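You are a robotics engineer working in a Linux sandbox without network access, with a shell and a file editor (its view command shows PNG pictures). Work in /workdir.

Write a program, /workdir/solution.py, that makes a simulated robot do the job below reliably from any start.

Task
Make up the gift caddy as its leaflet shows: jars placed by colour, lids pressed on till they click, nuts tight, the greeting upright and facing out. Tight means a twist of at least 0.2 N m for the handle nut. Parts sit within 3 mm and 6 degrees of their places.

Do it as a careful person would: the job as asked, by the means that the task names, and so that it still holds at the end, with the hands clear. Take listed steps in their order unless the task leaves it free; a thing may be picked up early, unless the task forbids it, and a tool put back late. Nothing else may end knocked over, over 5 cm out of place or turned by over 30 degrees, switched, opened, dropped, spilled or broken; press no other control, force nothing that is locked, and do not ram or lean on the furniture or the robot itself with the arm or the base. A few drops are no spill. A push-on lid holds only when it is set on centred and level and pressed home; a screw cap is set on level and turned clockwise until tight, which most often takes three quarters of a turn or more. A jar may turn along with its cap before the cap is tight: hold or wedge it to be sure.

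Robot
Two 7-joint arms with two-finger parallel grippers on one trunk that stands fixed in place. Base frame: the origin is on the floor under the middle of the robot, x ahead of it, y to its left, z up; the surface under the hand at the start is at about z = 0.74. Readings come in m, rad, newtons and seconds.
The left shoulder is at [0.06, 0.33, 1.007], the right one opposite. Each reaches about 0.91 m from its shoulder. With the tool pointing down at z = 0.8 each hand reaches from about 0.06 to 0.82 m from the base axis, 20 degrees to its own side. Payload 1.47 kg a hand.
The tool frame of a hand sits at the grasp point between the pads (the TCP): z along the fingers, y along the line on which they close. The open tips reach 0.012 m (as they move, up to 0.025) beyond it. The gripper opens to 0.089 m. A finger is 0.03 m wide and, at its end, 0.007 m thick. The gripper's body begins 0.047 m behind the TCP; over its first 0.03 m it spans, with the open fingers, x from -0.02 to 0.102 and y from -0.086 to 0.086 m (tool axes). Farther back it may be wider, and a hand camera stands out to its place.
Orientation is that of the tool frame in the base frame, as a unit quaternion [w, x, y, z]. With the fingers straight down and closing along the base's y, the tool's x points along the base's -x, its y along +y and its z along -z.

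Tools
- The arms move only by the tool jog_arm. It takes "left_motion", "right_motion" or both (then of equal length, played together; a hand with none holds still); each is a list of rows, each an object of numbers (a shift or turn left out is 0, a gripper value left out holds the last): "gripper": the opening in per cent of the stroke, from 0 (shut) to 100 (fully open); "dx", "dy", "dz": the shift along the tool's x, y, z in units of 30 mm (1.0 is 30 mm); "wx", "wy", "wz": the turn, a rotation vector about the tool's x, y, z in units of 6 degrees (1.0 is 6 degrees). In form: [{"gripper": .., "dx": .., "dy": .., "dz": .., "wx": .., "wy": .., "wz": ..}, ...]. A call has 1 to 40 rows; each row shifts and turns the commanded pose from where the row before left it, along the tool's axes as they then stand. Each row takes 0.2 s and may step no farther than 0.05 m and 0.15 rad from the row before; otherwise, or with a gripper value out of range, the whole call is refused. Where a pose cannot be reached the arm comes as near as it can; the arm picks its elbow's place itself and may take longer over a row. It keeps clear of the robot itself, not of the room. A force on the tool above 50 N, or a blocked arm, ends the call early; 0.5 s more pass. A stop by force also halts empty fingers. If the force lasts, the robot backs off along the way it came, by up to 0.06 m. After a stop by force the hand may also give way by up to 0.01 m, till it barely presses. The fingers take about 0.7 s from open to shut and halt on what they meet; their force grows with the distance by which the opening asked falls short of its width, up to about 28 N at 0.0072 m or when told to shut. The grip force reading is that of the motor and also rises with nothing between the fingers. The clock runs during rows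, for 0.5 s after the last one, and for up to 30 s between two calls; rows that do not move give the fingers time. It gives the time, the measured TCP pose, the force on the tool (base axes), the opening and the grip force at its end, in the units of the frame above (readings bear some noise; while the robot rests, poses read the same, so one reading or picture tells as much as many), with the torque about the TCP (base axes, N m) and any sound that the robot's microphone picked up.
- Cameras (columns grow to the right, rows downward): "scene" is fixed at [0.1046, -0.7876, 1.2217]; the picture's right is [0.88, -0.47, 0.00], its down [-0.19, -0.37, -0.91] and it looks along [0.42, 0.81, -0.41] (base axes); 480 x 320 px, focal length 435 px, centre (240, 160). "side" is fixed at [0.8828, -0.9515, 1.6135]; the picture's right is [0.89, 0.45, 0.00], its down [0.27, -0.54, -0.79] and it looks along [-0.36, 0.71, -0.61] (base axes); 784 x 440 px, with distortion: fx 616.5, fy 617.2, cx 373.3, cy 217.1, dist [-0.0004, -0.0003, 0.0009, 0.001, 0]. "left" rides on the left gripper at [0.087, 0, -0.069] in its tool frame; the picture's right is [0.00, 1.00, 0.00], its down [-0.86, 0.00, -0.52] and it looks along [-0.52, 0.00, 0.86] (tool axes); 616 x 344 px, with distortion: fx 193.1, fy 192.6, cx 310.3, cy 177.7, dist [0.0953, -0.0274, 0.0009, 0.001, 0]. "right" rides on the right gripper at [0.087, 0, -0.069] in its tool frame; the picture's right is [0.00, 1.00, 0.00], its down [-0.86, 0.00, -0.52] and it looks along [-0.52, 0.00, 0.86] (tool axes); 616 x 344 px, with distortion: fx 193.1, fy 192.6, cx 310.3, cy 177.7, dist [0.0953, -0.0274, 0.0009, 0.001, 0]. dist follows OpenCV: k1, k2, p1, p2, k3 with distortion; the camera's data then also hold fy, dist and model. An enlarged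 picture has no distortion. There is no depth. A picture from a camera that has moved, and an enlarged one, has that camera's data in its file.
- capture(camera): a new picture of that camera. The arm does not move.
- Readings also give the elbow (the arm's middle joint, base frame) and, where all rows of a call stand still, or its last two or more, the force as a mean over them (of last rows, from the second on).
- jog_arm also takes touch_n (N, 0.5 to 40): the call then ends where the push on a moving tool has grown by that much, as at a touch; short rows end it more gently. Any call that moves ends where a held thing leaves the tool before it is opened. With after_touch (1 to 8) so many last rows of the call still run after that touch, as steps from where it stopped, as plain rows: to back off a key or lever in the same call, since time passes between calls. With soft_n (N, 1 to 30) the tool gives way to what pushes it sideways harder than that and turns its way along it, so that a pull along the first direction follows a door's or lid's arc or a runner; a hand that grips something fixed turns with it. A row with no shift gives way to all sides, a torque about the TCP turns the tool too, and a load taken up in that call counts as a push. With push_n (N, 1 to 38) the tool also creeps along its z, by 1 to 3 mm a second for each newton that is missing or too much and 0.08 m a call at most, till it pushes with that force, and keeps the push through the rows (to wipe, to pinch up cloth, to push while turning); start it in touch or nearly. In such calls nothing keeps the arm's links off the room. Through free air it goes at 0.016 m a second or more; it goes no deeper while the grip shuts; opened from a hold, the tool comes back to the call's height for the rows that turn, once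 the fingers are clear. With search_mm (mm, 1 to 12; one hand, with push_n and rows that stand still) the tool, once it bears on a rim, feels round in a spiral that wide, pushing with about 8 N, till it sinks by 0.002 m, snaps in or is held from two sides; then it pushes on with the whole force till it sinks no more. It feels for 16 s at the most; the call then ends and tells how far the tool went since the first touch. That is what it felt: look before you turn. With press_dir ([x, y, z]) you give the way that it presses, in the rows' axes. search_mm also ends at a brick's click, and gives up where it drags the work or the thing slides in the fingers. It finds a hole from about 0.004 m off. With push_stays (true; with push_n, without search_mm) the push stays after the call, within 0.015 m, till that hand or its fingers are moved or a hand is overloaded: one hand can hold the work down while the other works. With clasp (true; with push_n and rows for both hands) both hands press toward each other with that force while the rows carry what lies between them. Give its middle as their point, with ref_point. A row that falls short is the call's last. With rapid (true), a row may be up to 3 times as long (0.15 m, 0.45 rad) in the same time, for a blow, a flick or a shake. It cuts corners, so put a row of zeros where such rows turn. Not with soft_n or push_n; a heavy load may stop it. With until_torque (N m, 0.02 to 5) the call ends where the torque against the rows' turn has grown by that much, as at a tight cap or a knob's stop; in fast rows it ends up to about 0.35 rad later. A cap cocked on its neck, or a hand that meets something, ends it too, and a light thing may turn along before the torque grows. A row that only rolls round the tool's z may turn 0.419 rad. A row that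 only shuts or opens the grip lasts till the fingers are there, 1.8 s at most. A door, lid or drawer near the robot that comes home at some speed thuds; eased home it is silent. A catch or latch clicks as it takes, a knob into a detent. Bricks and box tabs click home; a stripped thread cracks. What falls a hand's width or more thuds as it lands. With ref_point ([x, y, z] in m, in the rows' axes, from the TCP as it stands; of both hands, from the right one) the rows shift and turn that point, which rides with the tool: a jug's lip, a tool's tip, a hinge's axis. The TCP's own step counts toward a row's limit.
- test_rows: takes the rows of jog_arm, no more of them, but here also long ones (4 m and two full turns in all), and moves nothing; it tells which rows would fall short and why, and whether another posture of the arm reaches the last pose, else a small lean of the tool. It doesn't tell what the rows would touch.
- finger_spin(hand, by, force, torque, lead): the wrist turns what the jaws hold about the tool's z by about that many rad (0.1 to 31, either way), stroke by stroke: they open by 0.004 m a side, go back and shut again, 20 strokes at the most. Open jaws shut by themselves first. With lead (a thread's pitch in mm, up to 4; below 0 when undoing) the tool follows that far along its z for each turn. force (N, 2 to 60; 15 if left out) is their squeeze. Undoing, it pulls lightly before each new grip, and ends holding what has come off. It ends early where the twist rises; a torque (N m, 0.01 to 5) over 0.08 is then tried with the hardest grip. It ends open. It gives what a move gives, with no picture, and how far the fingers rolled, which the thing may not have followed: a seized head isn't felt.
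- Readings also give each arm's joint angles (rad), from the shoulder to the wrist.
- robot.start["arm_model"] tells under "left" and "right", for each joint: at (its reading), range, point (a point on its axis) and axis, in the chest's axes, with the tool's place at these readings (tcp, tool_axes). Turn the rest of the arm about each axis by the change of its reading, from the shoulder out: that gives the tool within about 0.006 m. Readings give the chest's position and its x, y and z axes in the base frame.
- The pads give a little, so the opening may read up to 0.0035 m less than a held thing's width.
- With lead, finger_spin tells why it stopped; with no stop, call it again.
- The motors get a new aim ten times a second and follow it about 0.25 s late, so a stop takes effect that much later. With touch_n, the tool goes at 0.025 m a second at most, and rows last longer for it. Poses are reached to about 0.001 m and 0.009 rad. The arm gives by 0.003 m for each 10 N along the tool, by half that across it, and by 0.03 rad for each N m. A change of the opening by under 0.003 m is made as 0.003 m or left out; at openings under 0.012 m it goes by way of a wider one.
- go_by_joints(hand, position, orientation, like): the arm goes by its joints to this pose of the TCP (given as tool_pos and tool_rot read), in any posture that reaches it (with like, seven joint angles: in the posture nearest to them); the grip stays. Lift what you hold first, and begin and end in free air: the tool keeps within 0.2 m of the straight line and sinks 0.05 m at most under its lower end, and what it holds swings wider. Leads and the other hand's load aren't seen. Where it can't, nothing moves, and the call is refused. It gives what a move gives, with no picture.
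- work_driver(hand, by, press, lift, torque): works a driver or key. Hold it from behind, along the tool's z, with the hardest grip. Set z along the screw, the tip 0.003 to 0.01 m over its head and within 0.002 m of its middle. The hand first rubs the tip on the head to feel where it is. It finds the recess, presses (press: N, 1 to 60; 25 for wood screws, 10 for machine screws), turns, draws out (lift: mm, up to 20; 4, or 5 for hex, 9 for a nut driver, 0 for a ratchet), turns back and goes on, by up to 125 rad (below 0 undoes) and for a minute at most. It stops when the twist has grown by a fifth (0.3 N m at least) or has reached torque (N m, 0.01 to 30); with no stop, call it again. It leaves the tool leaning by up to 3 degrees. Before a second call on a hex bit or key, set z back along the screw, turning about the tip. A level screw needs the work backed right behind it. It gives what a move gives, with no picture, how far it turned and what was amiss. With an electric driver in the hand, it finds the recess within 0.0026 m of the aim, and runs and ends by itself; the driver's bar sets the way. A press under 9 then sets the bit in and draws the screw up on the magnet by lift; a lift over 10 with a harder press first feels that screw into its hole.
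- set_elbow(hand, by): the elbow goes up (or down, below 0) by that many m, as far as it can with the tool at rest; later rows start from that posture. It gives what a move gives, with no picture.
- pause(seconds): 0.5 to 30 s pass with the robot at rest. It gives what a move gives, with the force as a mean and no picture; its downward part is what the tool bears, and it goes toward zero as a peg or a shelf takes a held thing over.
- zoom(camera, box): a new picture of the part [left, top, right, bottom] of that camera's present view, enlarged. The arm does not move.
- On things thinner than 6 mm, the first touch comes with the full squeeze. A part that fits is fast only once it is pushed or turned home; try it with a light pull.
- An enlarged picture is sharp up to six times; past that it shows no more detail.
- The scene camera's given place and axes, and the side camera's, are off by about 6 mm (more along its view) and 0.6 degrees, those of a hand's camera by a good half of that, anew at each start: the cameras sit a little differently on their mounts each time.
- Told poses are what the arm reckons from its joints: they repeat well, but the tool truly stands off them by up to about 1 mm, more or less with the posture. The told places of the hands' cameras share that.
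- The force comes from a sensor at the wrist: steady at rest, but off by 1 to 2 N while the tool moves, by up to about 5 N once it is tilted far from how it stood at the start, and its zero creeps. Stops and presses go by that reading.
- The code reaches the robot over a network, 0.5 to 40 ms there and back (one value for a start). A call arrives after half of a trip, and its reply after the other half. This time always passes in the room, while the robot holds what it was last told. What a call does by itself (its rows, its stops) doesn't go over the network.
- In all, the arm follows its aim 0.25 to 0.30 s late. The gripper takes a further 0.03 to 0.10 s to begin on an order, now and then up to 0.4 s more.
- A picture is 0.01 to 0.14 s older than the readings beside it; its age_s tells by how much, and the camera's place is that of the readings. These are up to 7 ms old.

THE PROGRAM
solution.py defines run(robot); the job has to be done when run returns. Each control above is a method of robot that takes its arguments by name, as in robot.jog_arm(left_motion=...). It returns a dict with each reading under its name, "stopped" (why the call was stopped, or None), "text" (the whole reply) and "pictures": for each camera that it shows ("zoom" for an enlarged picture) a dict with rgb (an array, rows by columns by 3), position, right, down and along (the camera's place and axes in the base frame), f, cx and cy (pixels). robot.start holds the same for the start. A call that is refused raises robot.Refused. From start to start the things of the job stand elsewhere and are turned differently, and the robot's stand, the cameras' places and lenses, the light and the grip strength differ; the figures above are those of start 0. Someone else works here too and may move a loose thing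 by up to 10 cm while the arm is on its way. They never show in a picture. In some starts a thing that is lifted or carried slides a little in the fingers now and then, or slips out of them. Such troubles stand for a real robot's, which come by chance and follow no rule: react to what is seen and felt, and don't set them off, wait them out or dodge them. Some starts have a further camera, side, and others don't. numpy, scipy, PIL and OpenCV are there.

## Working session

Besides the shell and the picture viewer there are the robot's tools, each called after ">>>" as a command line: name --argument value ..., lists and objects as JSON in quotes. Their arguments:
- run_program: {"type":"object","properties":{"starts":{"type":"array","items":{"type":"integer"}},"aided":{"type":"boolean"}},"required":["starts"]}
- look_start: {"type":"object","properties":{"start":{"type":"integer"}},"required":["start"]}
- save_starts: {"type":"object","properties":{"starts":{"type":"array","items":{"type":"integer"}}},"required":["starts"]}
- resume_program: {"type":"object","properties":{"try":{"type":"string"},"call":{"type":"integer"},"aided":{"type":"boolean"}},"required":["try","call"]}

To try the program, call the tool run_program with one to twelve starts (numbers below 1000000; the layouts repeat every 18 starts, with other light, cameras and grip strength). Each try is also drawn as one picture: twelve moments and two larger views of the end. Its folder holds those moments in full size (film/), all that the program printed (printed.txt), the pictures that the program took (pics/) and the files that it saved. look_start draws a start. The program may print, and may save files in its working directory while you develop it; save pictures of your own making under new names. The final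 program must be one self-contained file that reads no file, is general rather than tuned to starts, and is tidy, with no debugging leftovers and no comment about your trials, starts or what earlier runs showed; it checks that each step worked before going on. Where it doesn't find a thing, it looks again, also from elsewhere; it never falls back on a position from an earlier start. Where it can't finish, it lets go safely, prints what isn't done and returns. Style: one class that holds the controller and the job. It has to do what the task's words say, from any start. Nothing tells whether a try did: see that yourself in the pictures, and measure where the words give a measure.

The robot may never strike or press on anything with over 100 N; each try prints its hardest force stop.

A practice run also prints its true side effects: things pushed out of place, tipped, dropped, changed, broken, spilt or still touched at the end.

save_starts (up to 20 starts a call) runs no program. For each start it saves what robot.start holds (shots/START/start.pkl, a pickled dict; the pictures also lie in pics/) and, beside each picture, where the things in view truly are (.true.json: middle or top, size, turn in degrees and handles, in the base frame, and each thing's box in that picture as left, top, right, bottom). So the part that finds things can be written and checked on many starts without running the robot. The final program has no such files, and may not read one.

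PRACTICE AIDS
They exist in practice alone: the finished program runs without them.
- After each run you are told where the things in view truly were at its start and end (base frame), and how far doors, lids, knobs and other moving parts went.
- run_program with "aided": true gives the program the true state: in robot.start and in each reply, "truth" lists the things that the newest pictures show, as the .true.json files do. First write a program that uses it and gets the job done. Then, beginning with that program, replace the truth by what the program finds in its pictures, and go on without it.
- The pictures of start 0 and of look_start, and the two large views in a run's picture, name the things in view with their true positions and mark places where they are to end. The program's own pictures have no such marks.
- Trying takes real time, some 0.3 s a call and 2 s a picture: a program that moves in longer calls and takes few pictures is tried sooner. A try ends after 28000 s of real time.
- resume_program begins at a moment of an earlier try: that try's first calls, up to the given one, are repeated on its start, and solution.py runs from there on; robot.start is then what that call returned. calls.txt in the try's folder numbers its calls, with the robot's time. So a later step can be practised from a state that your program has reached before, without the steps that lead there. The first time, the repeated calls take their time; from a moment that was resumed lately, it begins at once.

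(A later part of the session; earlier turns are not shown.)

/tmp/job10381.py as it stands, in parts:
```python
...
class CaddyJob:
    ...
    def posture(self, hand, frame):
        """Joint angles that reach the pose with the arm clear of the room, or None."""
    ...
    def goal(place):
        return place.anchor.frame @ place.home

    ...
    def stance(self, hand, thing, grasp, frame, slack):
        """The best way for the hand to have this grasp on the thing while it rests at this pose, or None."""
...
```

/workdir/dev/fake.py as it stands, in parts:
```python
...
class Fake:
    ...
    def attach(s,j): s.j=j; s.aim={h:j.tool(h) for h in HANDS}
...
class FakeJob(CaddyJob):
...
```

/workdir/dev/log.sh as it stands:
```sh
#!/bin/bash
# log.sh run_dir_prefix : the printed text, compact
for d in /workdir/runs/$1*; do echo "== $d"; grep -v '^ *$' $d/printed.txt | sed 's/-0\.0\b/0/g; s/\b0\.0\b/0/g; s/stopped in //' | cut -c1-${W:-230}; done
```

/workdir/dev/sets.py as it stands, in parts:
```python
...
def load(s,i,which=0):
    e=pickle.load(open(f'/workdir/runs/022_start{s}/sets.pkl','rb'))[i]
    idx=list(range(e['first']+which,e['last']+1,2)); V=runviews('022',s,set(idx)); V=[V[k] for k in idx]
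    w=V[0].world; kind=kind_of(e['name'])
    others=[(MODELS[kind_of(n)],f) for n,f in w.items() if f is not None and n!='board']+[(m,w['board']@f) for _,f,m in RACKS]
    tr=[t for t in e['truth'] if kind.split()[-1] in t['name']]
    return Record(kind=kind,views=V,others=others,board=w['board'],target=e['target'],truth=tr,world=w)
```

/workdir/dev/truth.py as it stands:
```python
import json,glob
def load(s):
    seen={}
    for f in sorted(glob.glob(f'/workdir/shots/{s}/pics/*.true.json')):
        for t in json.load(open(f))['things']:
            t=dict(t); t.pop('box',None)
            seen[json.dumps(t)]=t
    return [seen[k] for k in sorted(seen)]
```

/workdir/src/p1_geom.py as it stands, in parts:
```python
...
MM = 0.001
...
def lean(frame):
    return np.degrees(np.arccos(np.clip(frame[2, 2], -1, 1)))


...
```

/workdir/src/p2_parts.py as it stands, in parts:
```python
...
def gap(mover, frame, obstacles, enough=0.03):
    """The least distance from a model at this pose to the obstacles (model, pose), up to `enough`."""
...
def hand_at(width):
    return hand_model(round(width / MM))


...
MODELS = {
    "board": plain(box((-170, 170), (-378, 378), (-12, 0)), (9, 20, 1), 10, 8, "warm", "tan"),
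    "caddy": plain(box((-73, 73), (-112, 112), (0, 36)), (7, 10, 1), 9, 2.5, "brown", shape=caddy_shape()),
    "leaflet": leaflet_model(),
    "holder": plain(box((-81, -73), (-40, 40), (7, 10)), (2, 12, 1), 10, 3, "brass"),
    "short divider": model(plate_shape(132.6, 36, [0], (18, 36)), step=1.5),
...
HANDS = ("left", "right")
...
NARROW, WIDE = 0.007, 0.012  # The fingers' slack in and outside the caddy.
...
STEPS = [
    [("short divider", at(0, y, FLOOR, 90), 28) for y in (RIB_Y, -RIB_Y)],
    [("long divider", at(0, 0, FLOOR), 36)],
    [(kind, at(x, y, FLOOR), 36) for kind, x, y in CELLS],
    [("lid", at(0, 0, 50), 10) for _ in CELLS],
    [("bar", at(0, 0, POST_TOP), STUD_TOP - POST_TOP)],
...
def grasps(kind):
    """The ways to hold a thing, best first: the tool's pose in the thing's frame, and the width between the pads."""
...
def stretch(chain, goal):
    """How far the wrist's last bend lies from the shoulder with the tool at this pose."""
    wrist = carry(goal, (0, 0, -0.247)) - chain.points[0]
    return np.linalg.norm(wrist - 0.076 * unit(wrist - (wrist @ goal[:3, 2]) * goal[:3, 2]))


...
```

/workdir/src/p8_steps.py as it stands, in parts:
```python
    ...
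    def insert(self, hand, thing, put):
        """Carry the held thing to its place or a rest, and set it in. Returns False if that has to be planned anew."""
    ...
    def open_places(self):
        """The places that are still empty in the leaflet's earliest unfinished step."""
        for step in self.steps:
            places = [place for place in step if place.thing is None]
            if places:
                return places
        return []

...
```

```bash
cd /workdir; for s in 1 13 22 4 10 3 9 14; do echo "=== $s"; W=330 dev/log.sh 034_start$s | awk '/plaque 18/&&!f{f=1} f' | grep -v "^Setback: the plaque cannot" | sed 's/\[[0-9]*\] //g; s/ALIGN [^]]*\]//g' | grep -n "" | sed -n '1,400p' | awk '/PLAN.*plaque/{p=1} p' | head -13 | cut -c1-260; done
```

```text
=== 1
2:CK 1000 PLAN 1937.4 plaque 18 right 168 2.8
3:CONFIRM plaque 18 0.94 [0.1 0.4 0 0 0 0]
4:CONFIRM plaque 18 0.86 [-0.1 0.1 0 0 0 0.1]
5:GRIP right plaque 18 4.1 [-0.6 -0.1 -0.2 0.2 0.2 -0.2]
6:CK 1015 LEG 1970.9 right place
7:TRACK 0.91 [-0.6 0.5 0.1 0 0 0.1]  HELD 0.92 [-0.3 0.3 -0.1 -0.3 -0.1 -0.1] READ [0.1 0.  0.  0. ] TRACK 0.92 [0.2 0.2 0 0 0 -0.1]  HELD 0.93 [0.7 0.2 0.2 -0.4 -0.4 -0.1] READ [0.1 0.  0.  0. ] ARRIVE [-0.1 -0.3 0.3 0.3 0 0.1] LOWER  [0 
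8:CK 1029   LOC plaque 0.65 0.47 1.8 827 [600.9 162.  781.9] 0 False
9:READ [13.  10.6 -6.8 -6.5] STUDY plaque 18 [-0.2 -9.1 -1.7 0.1 0.2 -0.1]
10:CK 1054 Setback: the plaque cannot be taken
11:TRACK 0.9 [-0.1 -1.1 0.3 0 0 0] CONFIRM plaque 18 0.82 [-0.1 0.7 0 0 0 -0.1]
12:CK 1074 Setback: the plaque cannot be taken
13:TRACK 0.92 [0.1 0 0 0 0 0] CONFIRM plaque 18 0.82 [0 -0.8 0 0 0 0]
14:CK 1092 Setback: the plaque cannot be taken
=== 13
2:CK 962 PLAN 1856.6 plaque 18 right 168 2.8
3:CONFIRM plaque 18 0.99 [-0.1 -0.7 0 0 0 0]
4:CONFIRM plaque 18 0.97 [0.1 -0.7 0 0 0 0.1]
5:GRIP right plaque 18 3.9 [-0.5 0.1 -0.3 -0.1 -0.1 0]
6:CK 977 LEG 1890.9 right place
7:TRACK 0.8 [-0.5 -0.7 0 0 0 -0.7]  HELD 0.85 [-0.2 0.5 -0.3 -0.3 0.8 -0.1] READ [ 0.3  0.3 -0.  -0. ] TRACK 0.67 [0.2 -0.2 0 0 0 0]  HELD 0.87 [-0.1 0.1 -0.2 -0.1 -0.3 0.2] READ [ 2.3  1.6 -0.7 -0.5] ARRIVE [-0.2 -0.4 0.2 -0.1 -0.3 -
8:CK 991   LOC plaque 0.88 0.59 1.1 653 [549.7  21.4 781.3] 1 False
9:READ [17.9  9.8 -5.6 -7.7] STUDY plaque 18 [-0.3 2.1 -2.4 0.4 -0.5 0.2]
10:CK 1019 Setback: the plaque cannot be taken
11:TRACK 0.91 [-0.2 1.5 0 0 0 0.5] CONFIRM plaque 18 0.98 [-0.3 -0.2 0 0 0 -0.1]
12:CK 1039 Setback: the plaque cannot be taken
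13:TRACK 0.91 [0 0.1 0.1 0 0 0] CONFIRM plaque 18 0.97 [0 0.1 0 0 0 0]
14:CK 1057 Setback: the plaque cannot be taken
=== 22
32:CK 940 PLAN 1818.0 plaque 18 right 168 2.8
33:CONFIRM plaque 18 0.92 [0.1 -0.1 0 0 0 -0.1]
34:CONFIRM plaque 18 0.92 [-0.4 -0.1 0 0 0 0.1]
35:GRIP right plaque 18 3.9 [-0.5 0.1 0.2 0.1 -0.1 -0.1]
36:CK 955 LEG 1851.5 right place
37:TRACK 0.78 [-0.2 -0.1 0.2 0 0 -0.1]  HELD 0.89 [-0.1 -0.2 0.3 0.1 0.4 0] READ [0.1 0.  0.  0. ] TRACK 0.7 [-0.6 0.3 0 0 0 0]  HELD 0.92 [0 0.1 -0.1 -0.1 0.1 0.2] READ [0.1 0.  0.  0. ] ARRIVE [0 0.4 0.3 0.1 0.2 0.1] LOWER row 10  [0
38:TRACK 0.74 [0.2 -0.2 0 0 0 0.1]  HELD 0.73 [0 -0.2 0.1 0.2 0.3 0] READ [0.1 0.  0.  0. ] ARRIVE [-0.1 -0.1 0.6 0.2 0 -0.1] LOWER row 10  [0.4 0.5 18.7 0.2 0 -0.1] [-0.5, 1.1, -0.6]
39:TRACK 0.69 [-0.4 0.5 0 0 0 -0.2]  HELD 0.87 [0 -0.2 -0.4 0.2 -0.1 0.1] READ [0.1 0.  0.  0. ] ARRIVE [0.7 0.5 0.7 0.1 -0.1 -0.2] ARRIVE [0 0.3 0.3 0 -0.1 0] LOWER row 9 ( [1.2 1.0 20.0 0 -0.1 0] [-0.5, 0.9, 0]
40:TRACK 0.72 [0.5 -0.3 -0.3 0 0 0.2]  HELD 0.65 [-0.2 -0.4 0.1 0.1 -0.1 0] READ [0.1 0.  0.  0. ] ARRIVE [0.1 0.6 -0.4 0 0.1 0] LOWER row 18  [0.2 0.3 -1.8 0 0.1 0] [-0.7, 1.1, -0.3]
41:CK 991   LOC plaque 0.91 0.55 0.5 645 [450.   20.9 781.2] 0 False
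42:READ [18.8 10.9 -6.6 -6.8] STUDY plaque 18 [-0.1 0.4 -2.5 0 -0.2 0.2]
43:CK 1018 Setback: the plaque cannot be taken
44:TRACK 0.88 [0.2 -0.6 0.1 0 0 0.2] CONFIRM plaque 18 0.98 [-0.2 -0.1 0 0 0 0]
=== 4
30:CK 991 PLAN 1890.6 plaque 18 right 180 2.2
31:CONFIRM plaque 18 0.86 [-0.3 0.1 0 0 0 -0.1]
32:CONFIRM plaque 18 0.82 [-0.2 -0.3 0 0 0 0.3]
33:GRIP right plaque 18 4.0 [-1.2 -0.7 -0.4 0 -0.2 -0.2]
34:CK 1005 LEG 1924.0 right place
35:TRACK 0.73 [-0.5 0.3 0.6 0 0 -0.1]  HELD 0.87 [0.6 0 -0.5 0 0.3 0.2] READ [0.1 0.  0.  0. ] TRACK 0.71 [-0.2 0.1 -0.1 0 0 0.1]  HELD 0.85 [0.4 0.2 0 -0.2 -0.1 0.2] READ [0.1 0.  0.  0. ] ARRIVE [-0.7 -0.2 -0.6 -0.1 -0.1 -0.2] ARRIVE
36:CK 1020   LOC plaque 0.88 0.54 0.9 632 [450.2  20.1 781.4] 1 False
37:READ [18.  10.5 -6.9 -6.5] STUDY plaque 18 [1.1 -0.2 -2.5 0 -1.1 0.4]
38:CK 1045 Setback: the plaque cannot be taken
39:TRACK 0.86 [0.8 -0.3 -0.1 0 0 0.2] CONFIRM plaque 18 0.93 [0 0.3 0 0 0 0]
40:CK 1066 Setback: the plaque cannot be taken
41:TRACK 0.85 [0 0.1 0.1 0 0 0] CONFIRM plaque 18 0.95 [-0.1 0 0 0 0 0]
42:CK 1082 Setback: the plaque cannot be taken
=== 10
2:CK 992 PLAN 1851.7 plaque 18 right 180 0
3:CONFIRM plaque 18 0.98 [0.5 -0.2 0 0 0 -0.1]
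4:CONFIRM plaque 18 0.94 [0 -0.2 0 0 0 0.2]
5:GRIP right plaque 18 4.0 [0 0.3 0.4 0.1 -0.1 0]
6:CK 1006 LEG 1888.3 right rest
7:TRACK 0.73 [1.0 0.2 0 0 0 0]  HELD 0.91 [0.2 0 -0.8 0 0 -0.1] READ [0.1 0.  0.  0. ] ARRIVE [0.4 0.5 0.7 0.2 0 0.1] LOWER row 12  [0.5 0.1 0.1 0.2 0 0.1] [0.2, 0.2, 0.4]
8:CK 1016 PLAN 1905.2 plaque 18 right 180 0
9:CONFIRM plaque 18 0.97 [-0.4 0.3 0 0 0 -0.1]
10:CONFIRM plaque 18 0.96 [-0.3 0.4 0 0 0 0]
11:GRIP right plaque 18 4.0 [0.4 -0.2 -0.1 0.2 0 0]
12:CK 1024 LEG 1922.1 right rest
13:TRACK 0.64 [0 0.4 0 0 0 -0.2]  HELD 0.91 [-0.3 0 -0.5 0.1 0 -0.1] READ [0.1 0.  0.  0. ] ARRIVE [0.2 0.3 0.6 0.1 0.1 -0.3] LOWER row 12  [0.5 0.2 0.3 0.1 0.1 -0.3] [0.3, 0.3, 0.6]
14:CK 1033 Setback: the plaque cannot be taken
=== 3
2:CK 1098 PLAN 2030.5 plaque 18 right 168 2.9
3:CONFIRM plaque 18 0.81 [-0.4 -0.2 0 0 0 0.1]
4:CONFIRM plaque 18 0.77 [0 0.7 0 0 0 0.1]
5:GRIP right plaque 18 4.0 [-0.2 0.3 0 -0.2 -0.1 -0.1]
6:CK 1112 LEG 2064.6 right place
7:TRACK 0.93 [-1.0 0.9 -0.3 0 0 -0.1]  HELD 0.87 [-0.5 0.2 -0.6 -0.1 0 -0.2] READ [0.1 0.  0.  0. ] TRACK 0.78 [-0.2 0.1 -0.2 0 0 -0.1]  HELD 0.89 [0.6 0 0.4 0.1 0.2 0.1] READ [0.1 0.  0.  0. ] ARRIVE [-0.2 0.2 0.4 0 -0.3 0] LOWER row 18
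8:CK 1126   LOC plaque 0.94 0.55 0.9 661 [500.9 119.6 781.3] 1 False
9:READ [19.2 11.3 -6.9 -6.3] STUDY plaque 18 [1.2 -0.2 -2.2 0.1 -1.0 -0.1]
10:CK 1151 DONE plaque 18 [1.5 2.3] [1.4 -0.3 -2.2 0.1 -1.0 -0.1]
11:Not in place: nothing
12:END 2150.1 2069 {'jog_arm': (689, 1700), 'go_by_joints': (92, 59), 'zoom': (375, 180)}
13:........................................
=== 9
2:CK 824 PLAN 1584.8 plaque 18 right 168 2.8
3:CONFIRM plaque 18 0.98 [0.4 -1.0 0 0 0 -0.1]
4:CONFIRM plaque 18 0.93 [-0.3 -0.4 0 0 0 0]
5:GRIP right plaque 18 4.0 [-0.5 -0.4 -0.4 -0.2 0 0.3]
6:CK 838 LEG 1618.4 right place
7:TRACK 0.77 [0 0.2 0.4 0 0 0.1]  HELD 0.91 [0 0.5 -1.1 -0.1 0.6 -0.2] READ [0.1 0.  0.  0. ] TRACK 0.72 [-0.2 0.2 -0.2 0 0 -0.1]  HELD 0.92 [1.2 0.2 0.2 0.1 0.6 0] READ [0.1 0.  0.  0. ] ARRIVE [-0.3 0.4 0.1 0 0.1 0] LOWER row 18  [-0
8:CK 852   LOC plaque 0.69 0.47 0.8 746 [449.5  70.6 784.6] 0 False
9:READ [11.9  9.8 -3.1 -4.9] STUDY plaque 18 [-0.9 1.3 1.0 0.4 0.2 0.5]
10:CK 881 DONE plaque 18 [1.9 1.2] [-1.1 1.3 1.0 0.4 0.2 0.5]
11:Not in place: nothing
12:END 1709.2 1846 {'jog_arm': (542, 1514), 'go_by_joints': (68, 50), 'zoom': (276, 142)}
13:........................................
=== 14
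26:CK 881 PLAN 1645.8 plaque 18 right 180 2.1
27:CONFIRM plaque 18 0.83 [0.2 -0.1 0 0 0 0.1]
28:CONFIRM plaque 18 0.83 [0.2 -0.2 0 0 0 0.1]
29:GRIP right plaque 18 3.8 [-0.7 0.4 -0.9 0.1 0 -0.2]
30:CK 895 LEG 1678.6 right place
31:TRACK 0.8 [0.2 -0.6 0.4 0 0 -0.4]  HELD 0.9 [-0.4 0.3 -1.4 -0.1 0.2 0.3] READ [0.1 0.  0.  0. ] TRACK 0.73 [-0.2 0.3 -0.3 0 0 0.1]  HELD 0.83 [0.3 -0.1 -0.2 0.1 0.4 0.2] READ [0.1 0.  0.  0. ] ARRIVE [-0.1 0.3 -1.1 -0.1 -0.2 0.1] LOWE
32:CK 909   LOC plaque 0.89 0.52 1.2 649 [438.7 113.8 781.9] 0 False
33:READ [19.1 10.1 -6.2 -6.8] STUDY plaque 18 [0 1.2 -1.8 0.1 -0.4 0.4]
34:CK 934 DONE plaque 18 [0.9 1.9] [0.3 0.7 -1.8 0.1 -0.4 0.4]
35:Not in place: nothing
36:END 1766.2 1843 {'jog_arm': (572, 1529), 'go_by_joints': (67, 43), 'zoom': (300, 161)}
37:........................................
```

```bash
cd /workdir; cat dev/off.py | head -60; cat dev/fake.py; cat dev/see.py
```

```text
import glob,pickle,sys,json,time
sys.path.insert(0,'/workdir/dev')
import truth as _t
for _f in sorted(glob.glob('/workdir/src/p[1-4]*.py')): exec(compile(open(_f).read(),_f,'exec'))
import os; _t2='/tmp/job%d.py'%os.getpid(); open(_t2,'w').write(''.join(open(_f).read() for _f in sorted(glob.glob('/workdir/src/p[5-9]*.py'))))
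exec(compile(open(_t2).read(),_t2,'exec'))
def show(a,b): return str(np.r_[(a[:3, 3] - b[:3, 3]) * 1e3, np.degrees(turn_vector(a @ inverse(b)))].round(1).tolist()).replace(',', '')
def rundir(s): return [d for d in sorted(glob.glob(f'/workdir/runs/*_start{s}')) if d.split('/')[-1][:3] in('009','010','011')][-1]
def views(s,tags=None,hand=None,mounts=None):
    out=[]; D=pickle.load(open(rundir(s)+'/views.pkl','rb')); G={d['hand']:white_balance(d['rgb']) for d in D if d['tag']=='wide'}
    for d in D:
        if (tags and d['tag'] not in tags) or (hand and d['hand']!=hand): continue
        v=make_view(d,d['hand'],d['tool'],mounts[d['hand']] if mounts else MOUNT,d['opening'],G[d['hand']]); v.tag=d['tag']; v.hand=d['hand']; out.append(v)
    return out
truth=_t.load
def draw(v,items,k=1,img=None):
    im=cv2.resize((v.rgb if img is None else img)[...,::-1].copy(),None,fx=k,fy=k,interpolation=cv2.INTER_CUBIC)
    for it in items:
        m,fr=it[:2]; col=it[2] if len(it)>2 else (255,255,0)
        p,_=visible_edges(m,fr,v,[])
        for q in (project(v,carry(inverse(v.camera)@fr,p))+.5)*k-.5: im[min(int(round(q[1])),im.shape[0]-1),min(int(round(q[0])),im.shape[1]-1)]=col
    return im
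def sheet(ims,cols,name='a'):
    h=max(i.shape[0] for i in ims); w=max(i.shape[1] for i in ims); out=[]
    for i in ims:
        c=np.zeros((h,w,3),np.uint8); c[:i.shape[0],:i.shape[1]]=i if i.ndim==3 else i[...,None]; out.append(c)
    while len(out)%cols: out.append(out[0]*0)
    cv2.imwrite(f'/workdir/dev/{name}.png',np.vstack([np.hstack(out[i:i+cols]) for i in range(0,len(out),cols)]))
def label(im,t): cv2.putText(im,str(t),(4,14),0,.5,(255,255,0),1); return im

def true_caddy(s):
    t=[t for t in truth(s) if 'caddy' in t['name']][0]
    return pose(np.array(t['centre'])-[0,0,.073])@spin(2,t['yaw']+90)@pose((.0045,0,0))
def err(a,b):
    d=inverse(b)@a; return np.r_[(a[:3,3]-b[:3,3])*1e3,np.degrees(turn_vector(d))].round(1)
np.set_printoptions(suppress=True,linewidth=200)
def runviews(run,s,only=None):
    d=glob.glob(f'/workdir/runs/{run}_start{s}')[0]; D=pickle.load(open(d+'/views.pkl','rb')); fs=sorted(glob.glob(d+'/pics/*_zoom.png'),key=lambda f:int(f.split('/')[-1].split('_')[0]))
    fs=fs[len(fs)-len(D):]; out=[None]
    for f,e in zip(fs,D):
        if only and len(out) not in only: out.append(None); continue
        v=make_view({**e,'rgb':cv2.imread(f)[...,::-1].copy()},e['hand'],e['tool'],e['mount'],e['opening'],e['gains']); v.world=e['world']; v.held=e['held']; v.opening=e['opening']; v.call=e.get('call'); out.append(v)
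    return out
def kind_of(n): return n if n in MODELS else n.rsplit(' ',1)[0]
def drawworld(v,k=1):
    it=[(MODELS[kind_of(n)],f) for n,f in v.world.items() if f is not None and not (v.held and v.held[0]==n)]
    if v.held: it.append((MODELS[kind_of(v.held[0])],v.tool@v.held[1],(0,255,0)))
    return draw(v,it,k)
from plan import *
import traceback, builtins
class Refused(Exception): pass
def ik_near(chain,goal,q):
    q=q.copy()
    for _ in range(30):
        tool,points,axes=forward(chain,q)
        miss=np.r_[goal[:3,3]-tool[:3,3],0.3*cv2.Rodrigues(goal[:3,:3]@tool[:3,:3].T)[0].ravel()]
        if np.linalg.norm(miss)<2e-4: return q
        S=np.vstack([np.cross(axes,tool[:3,3]-points).T,0.3*axes.T]); S[:,2]=0
        q=q+S.T@np.linalg.solve(S@S.T+1e-4*np.eye(6),miss)
    return None
class Fake:
    Refused=Refused
    def __init__(s,start):
        s.start=start; s.st={k:v for k,v in start.items() if k!='pictures'}; s.st['stopped']=None; s.width={}; s.notes=[]; s.n=0
    def attach(s,j): s.j=j; s.aim={h:j.tool(h) for h in HANDS}
    def put(s,h):
        a=s.aim[h]; x,y,z,w=Rotation.from_matrix(a[:3,:3]).as_quat()
        s.st[h+'_tool_pos']=a[:3,3].tolist(); s.st[h+'_tool_rot']=[w,x,y,z]
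    def note(s,t):
        fr=[f.name for f in traceback.extract_stack() if 'job' in f.filename][2:]
        t=t+' @'+'>'.join(fr[:4])
        if not s.notes or s.notes[-1].split('@')[1]!=t.split('@')[1]: s.notes.append(t); j=s.j; j.out+=f' <{t}>'
    def jog_arm(s,**k):
        s.st=dict(s.st); s.n+=1; j=s.j
        for h in HANDS:
            for row in k.get(h+'_motion',[]):
                v=np.array([row.get(a,0) for a in('dx','dy','dz','wx','wy','wz')])*([.03]*3+[np.radians(6)]*3)
                if np.linalg.norm(v[:3])>.05 or np.linalg.norm(v[3:])>.15: raise Refused(f'row too long {v}')
                s.aim[h]=s.aim[h]@nudge(v); s.st['clock']+=max(.2,np.linalg.norm(v[:3])/.025 if 'touch_n' in k else 0)
                if 'gripper' in row: s.st[h+'_opening']=max(row['gripper']/100*STROKE,s.width.get(h,0) if row['gripper']==0 else 0); s.st['clock']+=.6
                if not v.any(): continue
                q=ik_near(j.chains[h],s.aim[h],np.array(s.st[h+'_joint angles']))
                if q is None or (q<j.chains[h].limits[:,0]).any() or (q>j.chains[h].limits[:,1]).any(): s.note(f'{h} IK {q if q is None else q.round(2)}')
                if q is not None: s.st[h+'_joint angles']=q.tolist()
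                if j.board.frame is not None and s.check:
                    ob=j.obstacles()+j.bodies(OTHER[h],s.aim[OTHER[h]])[:1]
                    g=[gap(b,f,ob,0.002) for b,f in j.bodies(h,s.aim[h])]
                    if min(g)<(-.001 if "touch_n" in k else .0005) and not s.quiet: s.note(f'{h} gap {np.round(np.array(g)*1e3,1)}')
            s.put(h)
        s.st['clock']+=.5
        return s.st
    def go_by_joints(s,hand,position,orientation,like):
        s.st=dict(s.st); s.st[hand+'_joint angles']=like; s.st['clock']+=1; s.n+=1; return s.st
    check=True; quiet=False
class FakeJob(CaddyJob):
    def survey(s,a): pass
    def picture(s,hand,points=None,border=0): return Record(tool=s.tool(hand),hand=hand)
    def confirm(s,*a,**k): return True
    def track(s,*a,**k): return True
    def watch(s,*a,**k): return None
    def picture_of(s,hand,thing,border=0): return Record(tool=s.tool(hand),hand=hand)
    def measure_load(s,*a,**k): return False
    def study(s,thing):
        m=s.middle(thing); v=s.look_round(s.free_hand(m), m, thing.model.half.max(), 0.24, (0.05, 0.35, 0.65, 0.95)); s.out+=f' S{len(v)}'
        if thing.kind=='plaque': s.out+=f'+{len(s.look_at_face(thing, -1) or s.look_at_face(thing, 1))}'
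        thing.studied=True
    def grip(s,hand,thing,grasp):
        s.robot.width[hand]=grasp.width; CaddyJob.grip(s,hand,thing,grasp); s.robot.width[hand]=0
        s.out+=f" {hand[0]}{round(180-lean(s.aim[hand])) or ''}"
    def lower(s,hand,goal,entry):
        s.robot.quiet=True; s.jog(hand,s.through(hand,[goal]),touch_n=4); s.robot.quiet=False; return True
    def press(s,hand,lid): pass
    def tighten(s,hand,nut,place): pass
    def hand_over(s,*a): s.out+='>H'; return CaddyJob.hand_over(s,*a)
    def deliver(s,hand,thing,put):
        if put.place not in s.open_places(): s.out+='>rest'
        return CaddyJob.deliver(s,hand,thing,put)
    def recover(s): raise
def fakejob(s):
    b=job(s); r=Fake(b.robot.start); j=FakeJob(r); r.attach(j); j.out=''
    j.board.frame,j.caddy.frame,j.leaflet.frame,j.racks=b.board.frame,b.caddy.frame,b.leaflet.frame,b.racks
    for t,u in zip(j.things,b.things): t.frame=u.frame; t.studied=t.kind!='plaque'
    return j
def quiet(*a,**k): pass
import off; off.print=quiet; off.checkpoint=quiet
def go(j,until=None):
    last=None; t0=time.time()
    try:
        while j.open_places() and not (until and until(j)):
            p=j.open_places()
            if p[0].kind[-3:]!=last: last=p[0].kind[-3:]; j.out+=' | '+last
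            j.advance(p)
            if time.time()-t0>400: j.out+=' SLOW'; break
    except RuntimeError as e:
        j.out+=f' FAIL {e} @'+'>'.join(f.name for f in traceback.extract_tb(e.__traceback__)[1:] if 'job' in f.filename)
    return j.out+f" clock {j.state['clock']:.0f} cpu {time.time()-t0:.0f}"
if __name__=='__main__':
    for s in map(int,sys.argv[1:]):
        j=fakejob(s)
        for h in HANDS: j.park(h)
        print(s,go(j),flush=True)
from off import *
# see.py run start cols idx... [r]  (r = raw)
raw=sys.argv[-1]=='r'; a=sys.argv[1:-1] if raw else sys.argv[1:]
V=runviews(a[0],a[1],set(map(int,a[3:])))
sheet([label(V[int(i)].rgb[...,::-1].copy() if raw else drawworld(V[int(i)]),f'{i} c{V[int(i)].call}') for i in a[3:]],int(a[2]))
```

```bash
cd /workdir; cat > dev/ck.py <<'P'
# loadck(run,start,call) -> a FakeJob at that checkpoint (kinematic fake robot)
from fake import *
import __main__
for _n in ('Record',): setattr(__main__,_n,globals()[_n])
class U(pickle.Unpickler):
    def find_class(s,m,n):
        if n=='Record': return Record
        return super().find_class(m,n)
def loadck(run,s,call):
    d=f'/workdir/runs/{run}_start{s}'
    ck=U(open(f'{d}/ck_{call}.pkl','rb')).load(); start=ck.pop('start'); ck.pop('calls')
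    L=pickle.load(open(d+'/log.pkl','rb')); now=[o for n,c,k,o in L if n<=call][-1]
    r=Fake(start); r.st={**now,'stopped':None}; j=FakeJob(r); vars(j).update(ck); j.state=r.st; j.out=''
    for t in j.things: t.model=MODELS[t.kind]
    for t in (j.caddy,j.board,j.leaflet): t.model=MODELS[t.name]
    for step,told in zip(j.steps,STEPS):
        for pl,(k,h,e) in zip(step,told): pl.home,pl.entry=h,e*MM
    r.attach(j); r.aim=dict(j.aim); return j
P
sed -i 's/def tighten(s,hand,nut,place): pass/def tighten(s,hand,nut): pass\n    def inspect(s,places):\n        for p in places: p.thing.studied=True/' dev/fake.py
cat > dev/t.py <<'P'
from ck import *
j=loadck('034',10,992)
t=j.things[18]; pl=j.open_places()[0]
print([ ((p.thing.home-c.home)[:2,3]*1e3).round(1).tolist() for p,c in zip(j.steps[3],j.steps[2])])
for g in grasps('plaque'):
  if abs(g.frame[2,2])>.9 and g.frame[2,2]<0:
    for hand in HANDS:
        tool=j.goal(pl)@g.frame; f=hand_at(.0125)
        rooms={th.name:round(gap(f,tool,[(th.model,th.frame)],.009)*1e3,1) for th in (j.caddy,*j.things[:-1])}
        rooms={k:v for k,v in rooms.items() if v<5}
        if min(rooms.values(),default=9)>-1: print(hand,(g.frame[:3,3]*1e3).round(),round(lean(g.frame)),round(g.frame[1,0],1),rooms,bool(j.stance(hand,t,g,j.goal(pl),NARROW)), round(stretch(j.chains[hand],tool),3), j.posture(hand,tool) is not None and j.posture(hand,tool)[6].round(2))
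P
cd dev; python3 t.py
```

```text
Traceback (most recent call last):
  File "/workdir/dev/t.py", line 2, in <module>
    j=loadck('034',10,992)
  File "/workdir/dev/ck.py", line 18, in loadck
    r.attach(j); r.aim=dict(j.aim); return j
    ~~~~~~~~^^^
  File "/workdir/dev/fake.py", line 17, in attach
    def attach(s,j): s.j=j; s.aim={h:j.tool(h) for h in HANDS}
                                     ~~~~~~^^^
  File "/tmp/job11195.py", line 63, in tool
    w, x, y, z = self.state[hand + "_tool_rot"]
                 ~~~~~~~~~~^^^^^^^^^^^^^^^^^^^^
KeyError: 'left_tool_rot'
```

```bash
cd /workdir/dev; sed -i "s/if n<=call\]\[-1\]/if n<=call and 'left_tool_rot' in o][-1]/" ck.py; python3 t.py
```

```text
[[0.3, -0.7], [0.0, -0.3], [-0.4, 1.0], [-0.3, 0.4], [-0.2, 0.1], [-0.3, -0.8]]
left [ -0. -31.  61.] 180 -1.0 {'short divider 1': np.float64(0.8), 'lid 9': np.float64(4.3), 'bar 15': np.float64(4.8)} False 0.481 -0.92
right [ -0. -31.  61.] 180 -1.0 {'short divider 1': np.float64(0.8), 'lid 9': np.float64(4.3), 'bar 15': np.float64(4.8)} False 0.473 2.21
left [ 0. 31. 61.] 180 1.0 {'short divider 0': np.float64(1.1), 'green jar 5': np.float64(4.0), 'lid 9': np.float64(3.0), 'bar 15': np.float64(4.8)} False 0.446 2.12
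right [ 0. 31. 61.] 180 1.0 {'short divider 0': np.float64(1.1), 'green jar 5': np.float64(4.0), 'lid 9': np.float64(3.0), 'bar 15': np.float64(4.8)} False 0.511 -0.84
left [-0. 31. 61.] 180 -1.0 {'short divider 0': np.float64(1.1), 'green jar 5': np.float64(4.0), 'lid 9': np.float64(3.0), 'bar 15': np.float64(4.8)} False 0.446 -1.02
right [-0. 31. 61.] 180 -1.0 {'short divider 0': np.float64(1.1), 'green jar 5': np.float64(4.0), 'lid 9': np.float64(3.0), 'bar 15': np.float64(4.8)} False 0.511 2.3
left [ -0. -31.  61.] 180 1.0 {'short divider 1': np.float64(0.8), 'lid 9': np.float64(4.3), 'bar 15': np.float64(4.8)} False 0.481 2.22
right [ -0. -31.  61.] 180 1.0 {'short divider 1': np.float64(0.8), 'lid 9': np.float64(4.3), 'bar 15': np.float64(4.8)} False 0.473 -0.93
left [ -0. -36.  63.] 168 -1.0 {'short divider 1': np.float64(1.8), 'lid 14': np.float64(4.0), 'bar 15': np.float64(4.8)} False 0.518 -0.75
right [ -0. -36.  63.] 168 -1.0 {'short divider 1': np.float64(1.8), 'lid 14': np.float64(4.0), 'bar 15': np.float64(4.8)} False 0.44 1.93
left [ 0. 36. 63.] 168 1.0 {'short divider 0': np.float64(1.8), 'lid 9': np.float64(4.6), 'lid 10': np.float64(4.5), 'bar 15': np.float64(4.8)} False 0.418 1.82
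right [ 0. 36. 63.] 168 1.0 {'short divider 0': np.float64(1.8), 'lid 9': np.float64(4.6), 'lid 10': np.float64(4.5), 'bar 15': np.float64(4.8)} False 0.552 -0.7
left [  0. -26.  63.] 168 -1.0 {'short divider 1': np.float64(2.8), 'green jar 5': np.float64(3.8), 'lid 9': np.float64(0.7), 'bar 15': np.float64(4.8)} False 0.448 -1.2
right [  0. -26.  63.] 168 -1.0 {'short divider 1': np.float64(2.8), 'green jar 5': np.float64(3.8), 'lid 9': np.float64(0.7), 'bar 15': np.float64(4.8)} False 0.509 2.39
left [ 0. 26. 63.] 168 1.0 {'short divider 0': np.float64(3.4), 'green jar 5': np.float64(2.5), 'lid 9': np.float64(0.0), 'bar 15': np.float64(4.8)} False 0.479 2.33
right [ 0. 26. 63.] 168 1.0 {'short divider 0': np.float64(3.4), 'green jar 5': np.float64(2.5), 'lid 9': np.float64(0.0), 'bar 15': np.float64(4.8)} False 0.475 -1.09
left [-0. 26. 63.] 168 -1.0 {'short divider 0': np.float64(3.4), 'green jar 5': np.float64(2.5), 'lid 9': np.float64(0.0), 'bar 15': np.float64(4.8)} False 0.479 -0.82
right [-0. 26. 63.] 168 -1.0 {'short divider 0': np.float64(3.4), 'green jar 5': np.float64(2.5), 'lid 9': np.float64(0.0), 'bar 15': np.float64(4.8)} False 0.475 2.05
left [ -0. -26.  63.] 168 1.0 {'short divider 1': np.float64(2.8), 'green jar 5': np.float64(3.8), 'lid 9': np.float64(0.7), 'bar 15': np.float64(4.8)} False 0.448 1.94
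right [ -0. -26.  63.] 168 1.0 {'short divider 1': np.float64(2.8), 'green jar 5': np.float64(3.8), 'lid 9': np.float64(0.7), 'bar 15': np.float64(4.8)} False 0.509 -0.76
left [ 0. 36. 63.] 168 -1.0 {'short divider 0': np.float64(1.8), 'lid 9': np.float64(4.6), 'lid 10': np.float64(4.5), 'bar 15': np.float64(4.8)} False 0.418 -1.33
right [ 0. 36. 63.] 168 -1.0 {'short divider 0': np.float64(1.8), 'lid 9': np.float64(4.6), 'lid 10': np.float64(4.5), 'bar 15': np.float64(4.8)} False 0.552 2.44
left [ -0. -36.  63.] 168 1.0 {'short divider 1': np.float64(1.8), 'lid 14': np.float64(4.0), 'bar 15': np.float64(4.8)} False 0.518 2.39
right [ -0. -36.  63.] 168 1.0 {'short divider 1': np.float64(1.8), 'lid 14': np.float64(4.0), 'bar 15': np.float64(4.8)} False 0.44 -1.21
```

```bash
cd /workdir; W=200 dev/log.sh 034_start2/ | awk '/DONE yellow jar 4/{f=1} f' | head -32; python3 - <<'P'
import pickle,sys
sys.path.insert(0,'dev')
P
```

```text
grep: /workdir/runs/034_start2/calls.txt/printed.txt: Not a directory
grep: /workdir/runs/034_start2/ck_106.pkl/printed.txt: Not a directory
grep: /workdir/runs/034_start2/ck_124.pkl/printed.txt: Not a directory
grep: /workdir/runs/034_start2/ck_134.pkl/printed.txt: Not a directory
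grep: /workdir/runs/034_start2/ck_153.pkl/printed.txt: Not a directory
grep: /workdir/runs/034_start2/ck_169.pkl/printed.txt: Not a directory
grep: /workdir/runs/034_start2/ck_176.pkl/printed.txt: Not a directory
grep: /workdir/runs/034_start2/ck_190.pkl/printed.txt: Not a directory
grep: /workdir/runs/034_start2/ck_198.pkl/printed.txt: Not a directory
grep: /workdir/runs/034_start2/ck_211.pkl/printed.txt: Not a directory
grep: /workdir/runs/034_start2/ck_219.pkl/printed.txt: Not a directory
grep: /workdir/runs/034_start2/ck_232.pkl/printed.txt: Not a directory
grep: /workdir/runs/034_start2/ck_240.pkl/printed.txt: Not a directory
grep: /workdir/runs/034_start2/ck_253.pkl/printed.txt: Not a directory
grep: /workdir/runs/034_start2/ck_261.pkl/printed.txt: Not a directory
grep: /workdir/runs/034_start2/ck_275.pkl/printed.txt: Not a directory
grep: /workdir/runs/034_start2/ck_283.pkl/printed.txt: Not a directory
grep: /workdir/runs/034_start2/ck_292.pkl/printed.txt: Not a directory
grep: /workdir/runs/034_start2/ck_303.pkl/printed.txt: Not a directory
grep: /workdir/runs/034_start2/ck_311.pkl/printed.txt: Not a directory
grep: /workdir/runs/034_start2/ck_326.pkl/printed.txt: Not a directory
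grep: /workdir/runs/034_start2/ck_336.pkl/printed.txt: Not a directory
grep: /workdir/runs/034_start2/ck_377.pkl/printed.txt: Not a directory
grep: /workdir/runs/034_start2/ck_421.pkl/printed.txt: Not a directory
grep: /workdir/runs/034_start2/ck_464.pkl/printed.txt: Not a directory
grep: /workdir/runs/034_start2/ck_504.pkl/printed.txt: Not a directory
grep: /workdir/runs/034_start2/ck_549.pkl/printed.txt: Not a directory
grep: /workdir/runs/034_start2/ck_73.pkl/printed.txt: Not a directory
grep: /workdir/runs/034_start2/ck_84.pkl/printed.txt: Not a directory
grep: /workdir/runs/034_start2/ck_98.pkl/printed.txt: Not a directory
grep: /workdir/runs/034_start2/film/printed.txt: No such file or directory
grep: /workdir/runs/034_start2/film.png/printed.txt: Not a directory
grep: /workdir/runs/034_start2/log.pkl/printed.txt: Not a directory
grep: /workdir/runs/034_start2/pics/printed.txt: No such file or directory
grep: /workdir/runs/034_start2/printed.txt/printed.txt: Not a directory
grep: /workdir/runs/034_start2/solution.py/printed.txt: Not a directory
grep: /workdir/runs/034_start2/views.pkl/printed.txt: Not a directory
```

```bash
cd /workdir; cat > dev/log.sh <<'E'
#!/bin/bash
# log.sh NNN_startS [from-regex] [lines] : the printed text, compact
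grep -v '^ *$' /workdir/runs/$1/printed.txt | sed 's/-0\.0\b/0/g; s/\b0\.0\b/0/g; s/stopped in //; s/ALIGN \([0-9.]*\)[^]]*\]/A\1/g' | awk -v r="${2:-.}" '$0~r{f=1} f' | head -${3:-40} | cut -c1-${W:-230}
E
W=200 dev/log.sh 034_start2 "DONE yellow jar 4" 24
```

```text
CK 326 DONE yellow jar 4 [0.7 0.1] [0.7 -0.2 0.1 0 0 0]
CK 326 [127] [128] [129] [130]   LOC lid 0.92 0.98 0 725 [453.5 497.1 759. ] 0 True
  LOC lid 0.59 0.98 0 1136 [453.5 497.1 759. ] 180 True
STUDY lid 13 [0.4 0.8 0.1 6.1 -0.6 -0.1]
CK 336 [131] [132] [133] [134]   LOC lid 0.84 0.98 6.9 665 [339.8 489.6 757. ] 22 False
  LOC lid 0.5 0.98 6.2 1077 [339.4 490.1 757.2] 161 False
STUDY lid 14 False
Setback: the lid is not where it was
[135] [136] [137] [138] [139] [140] CONFIRM lid 12 0.93 [0.3 -0.7 0 0 0 0]
CONFIRM lid 13 0.92 [0.1 0 0 0 0 0]
  LOC lid 0.58 0.98 6.8 1705 [339.4 489.6 754.9] 154 False
  LOC lid 0.91 0.98 7.0 1090 [339.5 489.6 754.9] 26 False
  LOC lid 0.84 0.98 6.6 1090 [339.4 489.8 755.2] 25 False
  LOC lid 0.63 0.98 6.9 1668 [339.1 489.8 754.8] 160 False
FOUND lid 14 False
[141] [142] [143] [144] CK 377 [145] [146] [147] [148]   LOC lid 0.81 0.98 6.3 685 [339.6 489.8 757.2] 25 False
  LOC lid 0.51 0.98 6.3 1090 [339.3 490.  757.1] 160 False
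STUDY lid 14 False
Setback: the lid is not where it was
[149] [150] [151] [152] [153] [154] CONFIRM lid 12 0.93 [0 0.1 0 0 0 0]
CONFIRM lid 13 0.91 [-0.1 0 0 0 0 0]
  LOC lid 0.58 0.98 6.8 1688 [339.1 489.6 755.9] 155 False
  LOC lid 0.91 0.98 6.6 1094 [339.5 489.7 755.4] 27 False
  LOC lid 0.48 0.91 3.2 1090 [336.4 493.5 766.6] 24 False
```

```bash
cd /workdir; for s in 1 3 10; do echo == $s; W=150 dev/log.sh 034_start$s "PLAN.*lid" 1000 | grep -B3 "Setback: the lid is not" | grep -v "^--\|GRIP\|DONE\|PRESS" | head -20; done; grep -h "CONFIRM lid" runs/034_start*/printed.txt | grep -o "CONFIRM lid [0-9]* [0-9.]*" | awk '{print int($4*10)/10}' | sort | uniq -c
```

```text
== 1
CK 380 PLAN 674.6 lid 9 left 180 0.9
[145] CONFIRM lid 9 0.46 [0.4 -0.4 0 0 0 0]
Setback: the lid is not where it was
CONFIRM orange jar 8 0.76 [0 0.1 0 0 0 0]
CK 413 PLAN 737.1 lid 9 left 180 1.1
[156] CONFIRM lid 9 0.47 [0.3 -0.5 0 0 0 0]
Setback: the lid is not where it was
CONFIRM orange jar 8 0.74 [-0.1 0.1 0 0 0 0]
CK 443 PLAN 790.9 lid 9 left 180 1.6
[167] CONFIRM lid 9 0.5 [0.3 -0.3 0 0 0 0]
Setback: the lid is not where it was
== 3
CK 424 PLAN 711.0 lid 11 left 180 0.7
[167] CONFIRM lid 11 0.41 [-0.4 -0.3 0 0 0 0]
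Setback: the lid is not where it was
CONFIRM orange jar 8 0.68 [-0.2 0 0 0 0 0]
CK 452 PLAN 763.4 lid 11 left 180 0.9
[178] CONFIRM lid 11 0.41 [-0.9 -0.8 0 0 0 0]
Setback: the lid is not where it was
CK 536 PLAN 903.5 lid 13 left 180 0.7
[209] CONFIRM lid 13 0.42 [-0.7 -1.0 0 0 0 0]
Setback: the lid is not where it was
CONFIRM orange jar 8 0.67 [-0.3 0.1 0 0 0 0]
CK 567 PLAN 959.2 lid 13 left 180 0.9
[220] CONFIRM lid 13 0.44 [-0.5 -0.4 0 0 0 0]
Setback: the lid is not where it was
CONFIRM orange jar 8 0.67 [0.1 0 0 0 0 0]
CK 598 PLAN 1015.1 lid 13 left 180 1.4
[231] CONFIRM lid 13 0.44 [-0.7 -0.6 0 0 0 0]
Setback: the lid is not where it was
== 10
CK 395 PLAN 644.9 lid 10 left 180 0.9
[171] CONFIRM lid 10 0.06 [-0.2 0.2 0 0 0 0]
Setback: the lid is not where it was
CONFIRM orange jar 7 0.59 [0 0.1 0 0 0 0]
CK 432 PLAN 717.4 lid 10 left 180 1.0
[186] CONFIRM lid 10 0.47 [-0.7 -0.4 0 0 0 0]
Setback: the lid is not where it was
      2 0
      8 0.4
      7 0.5
     45 0.6
    120 0.7
    114 0.8
    109 0.9
      1 1
```

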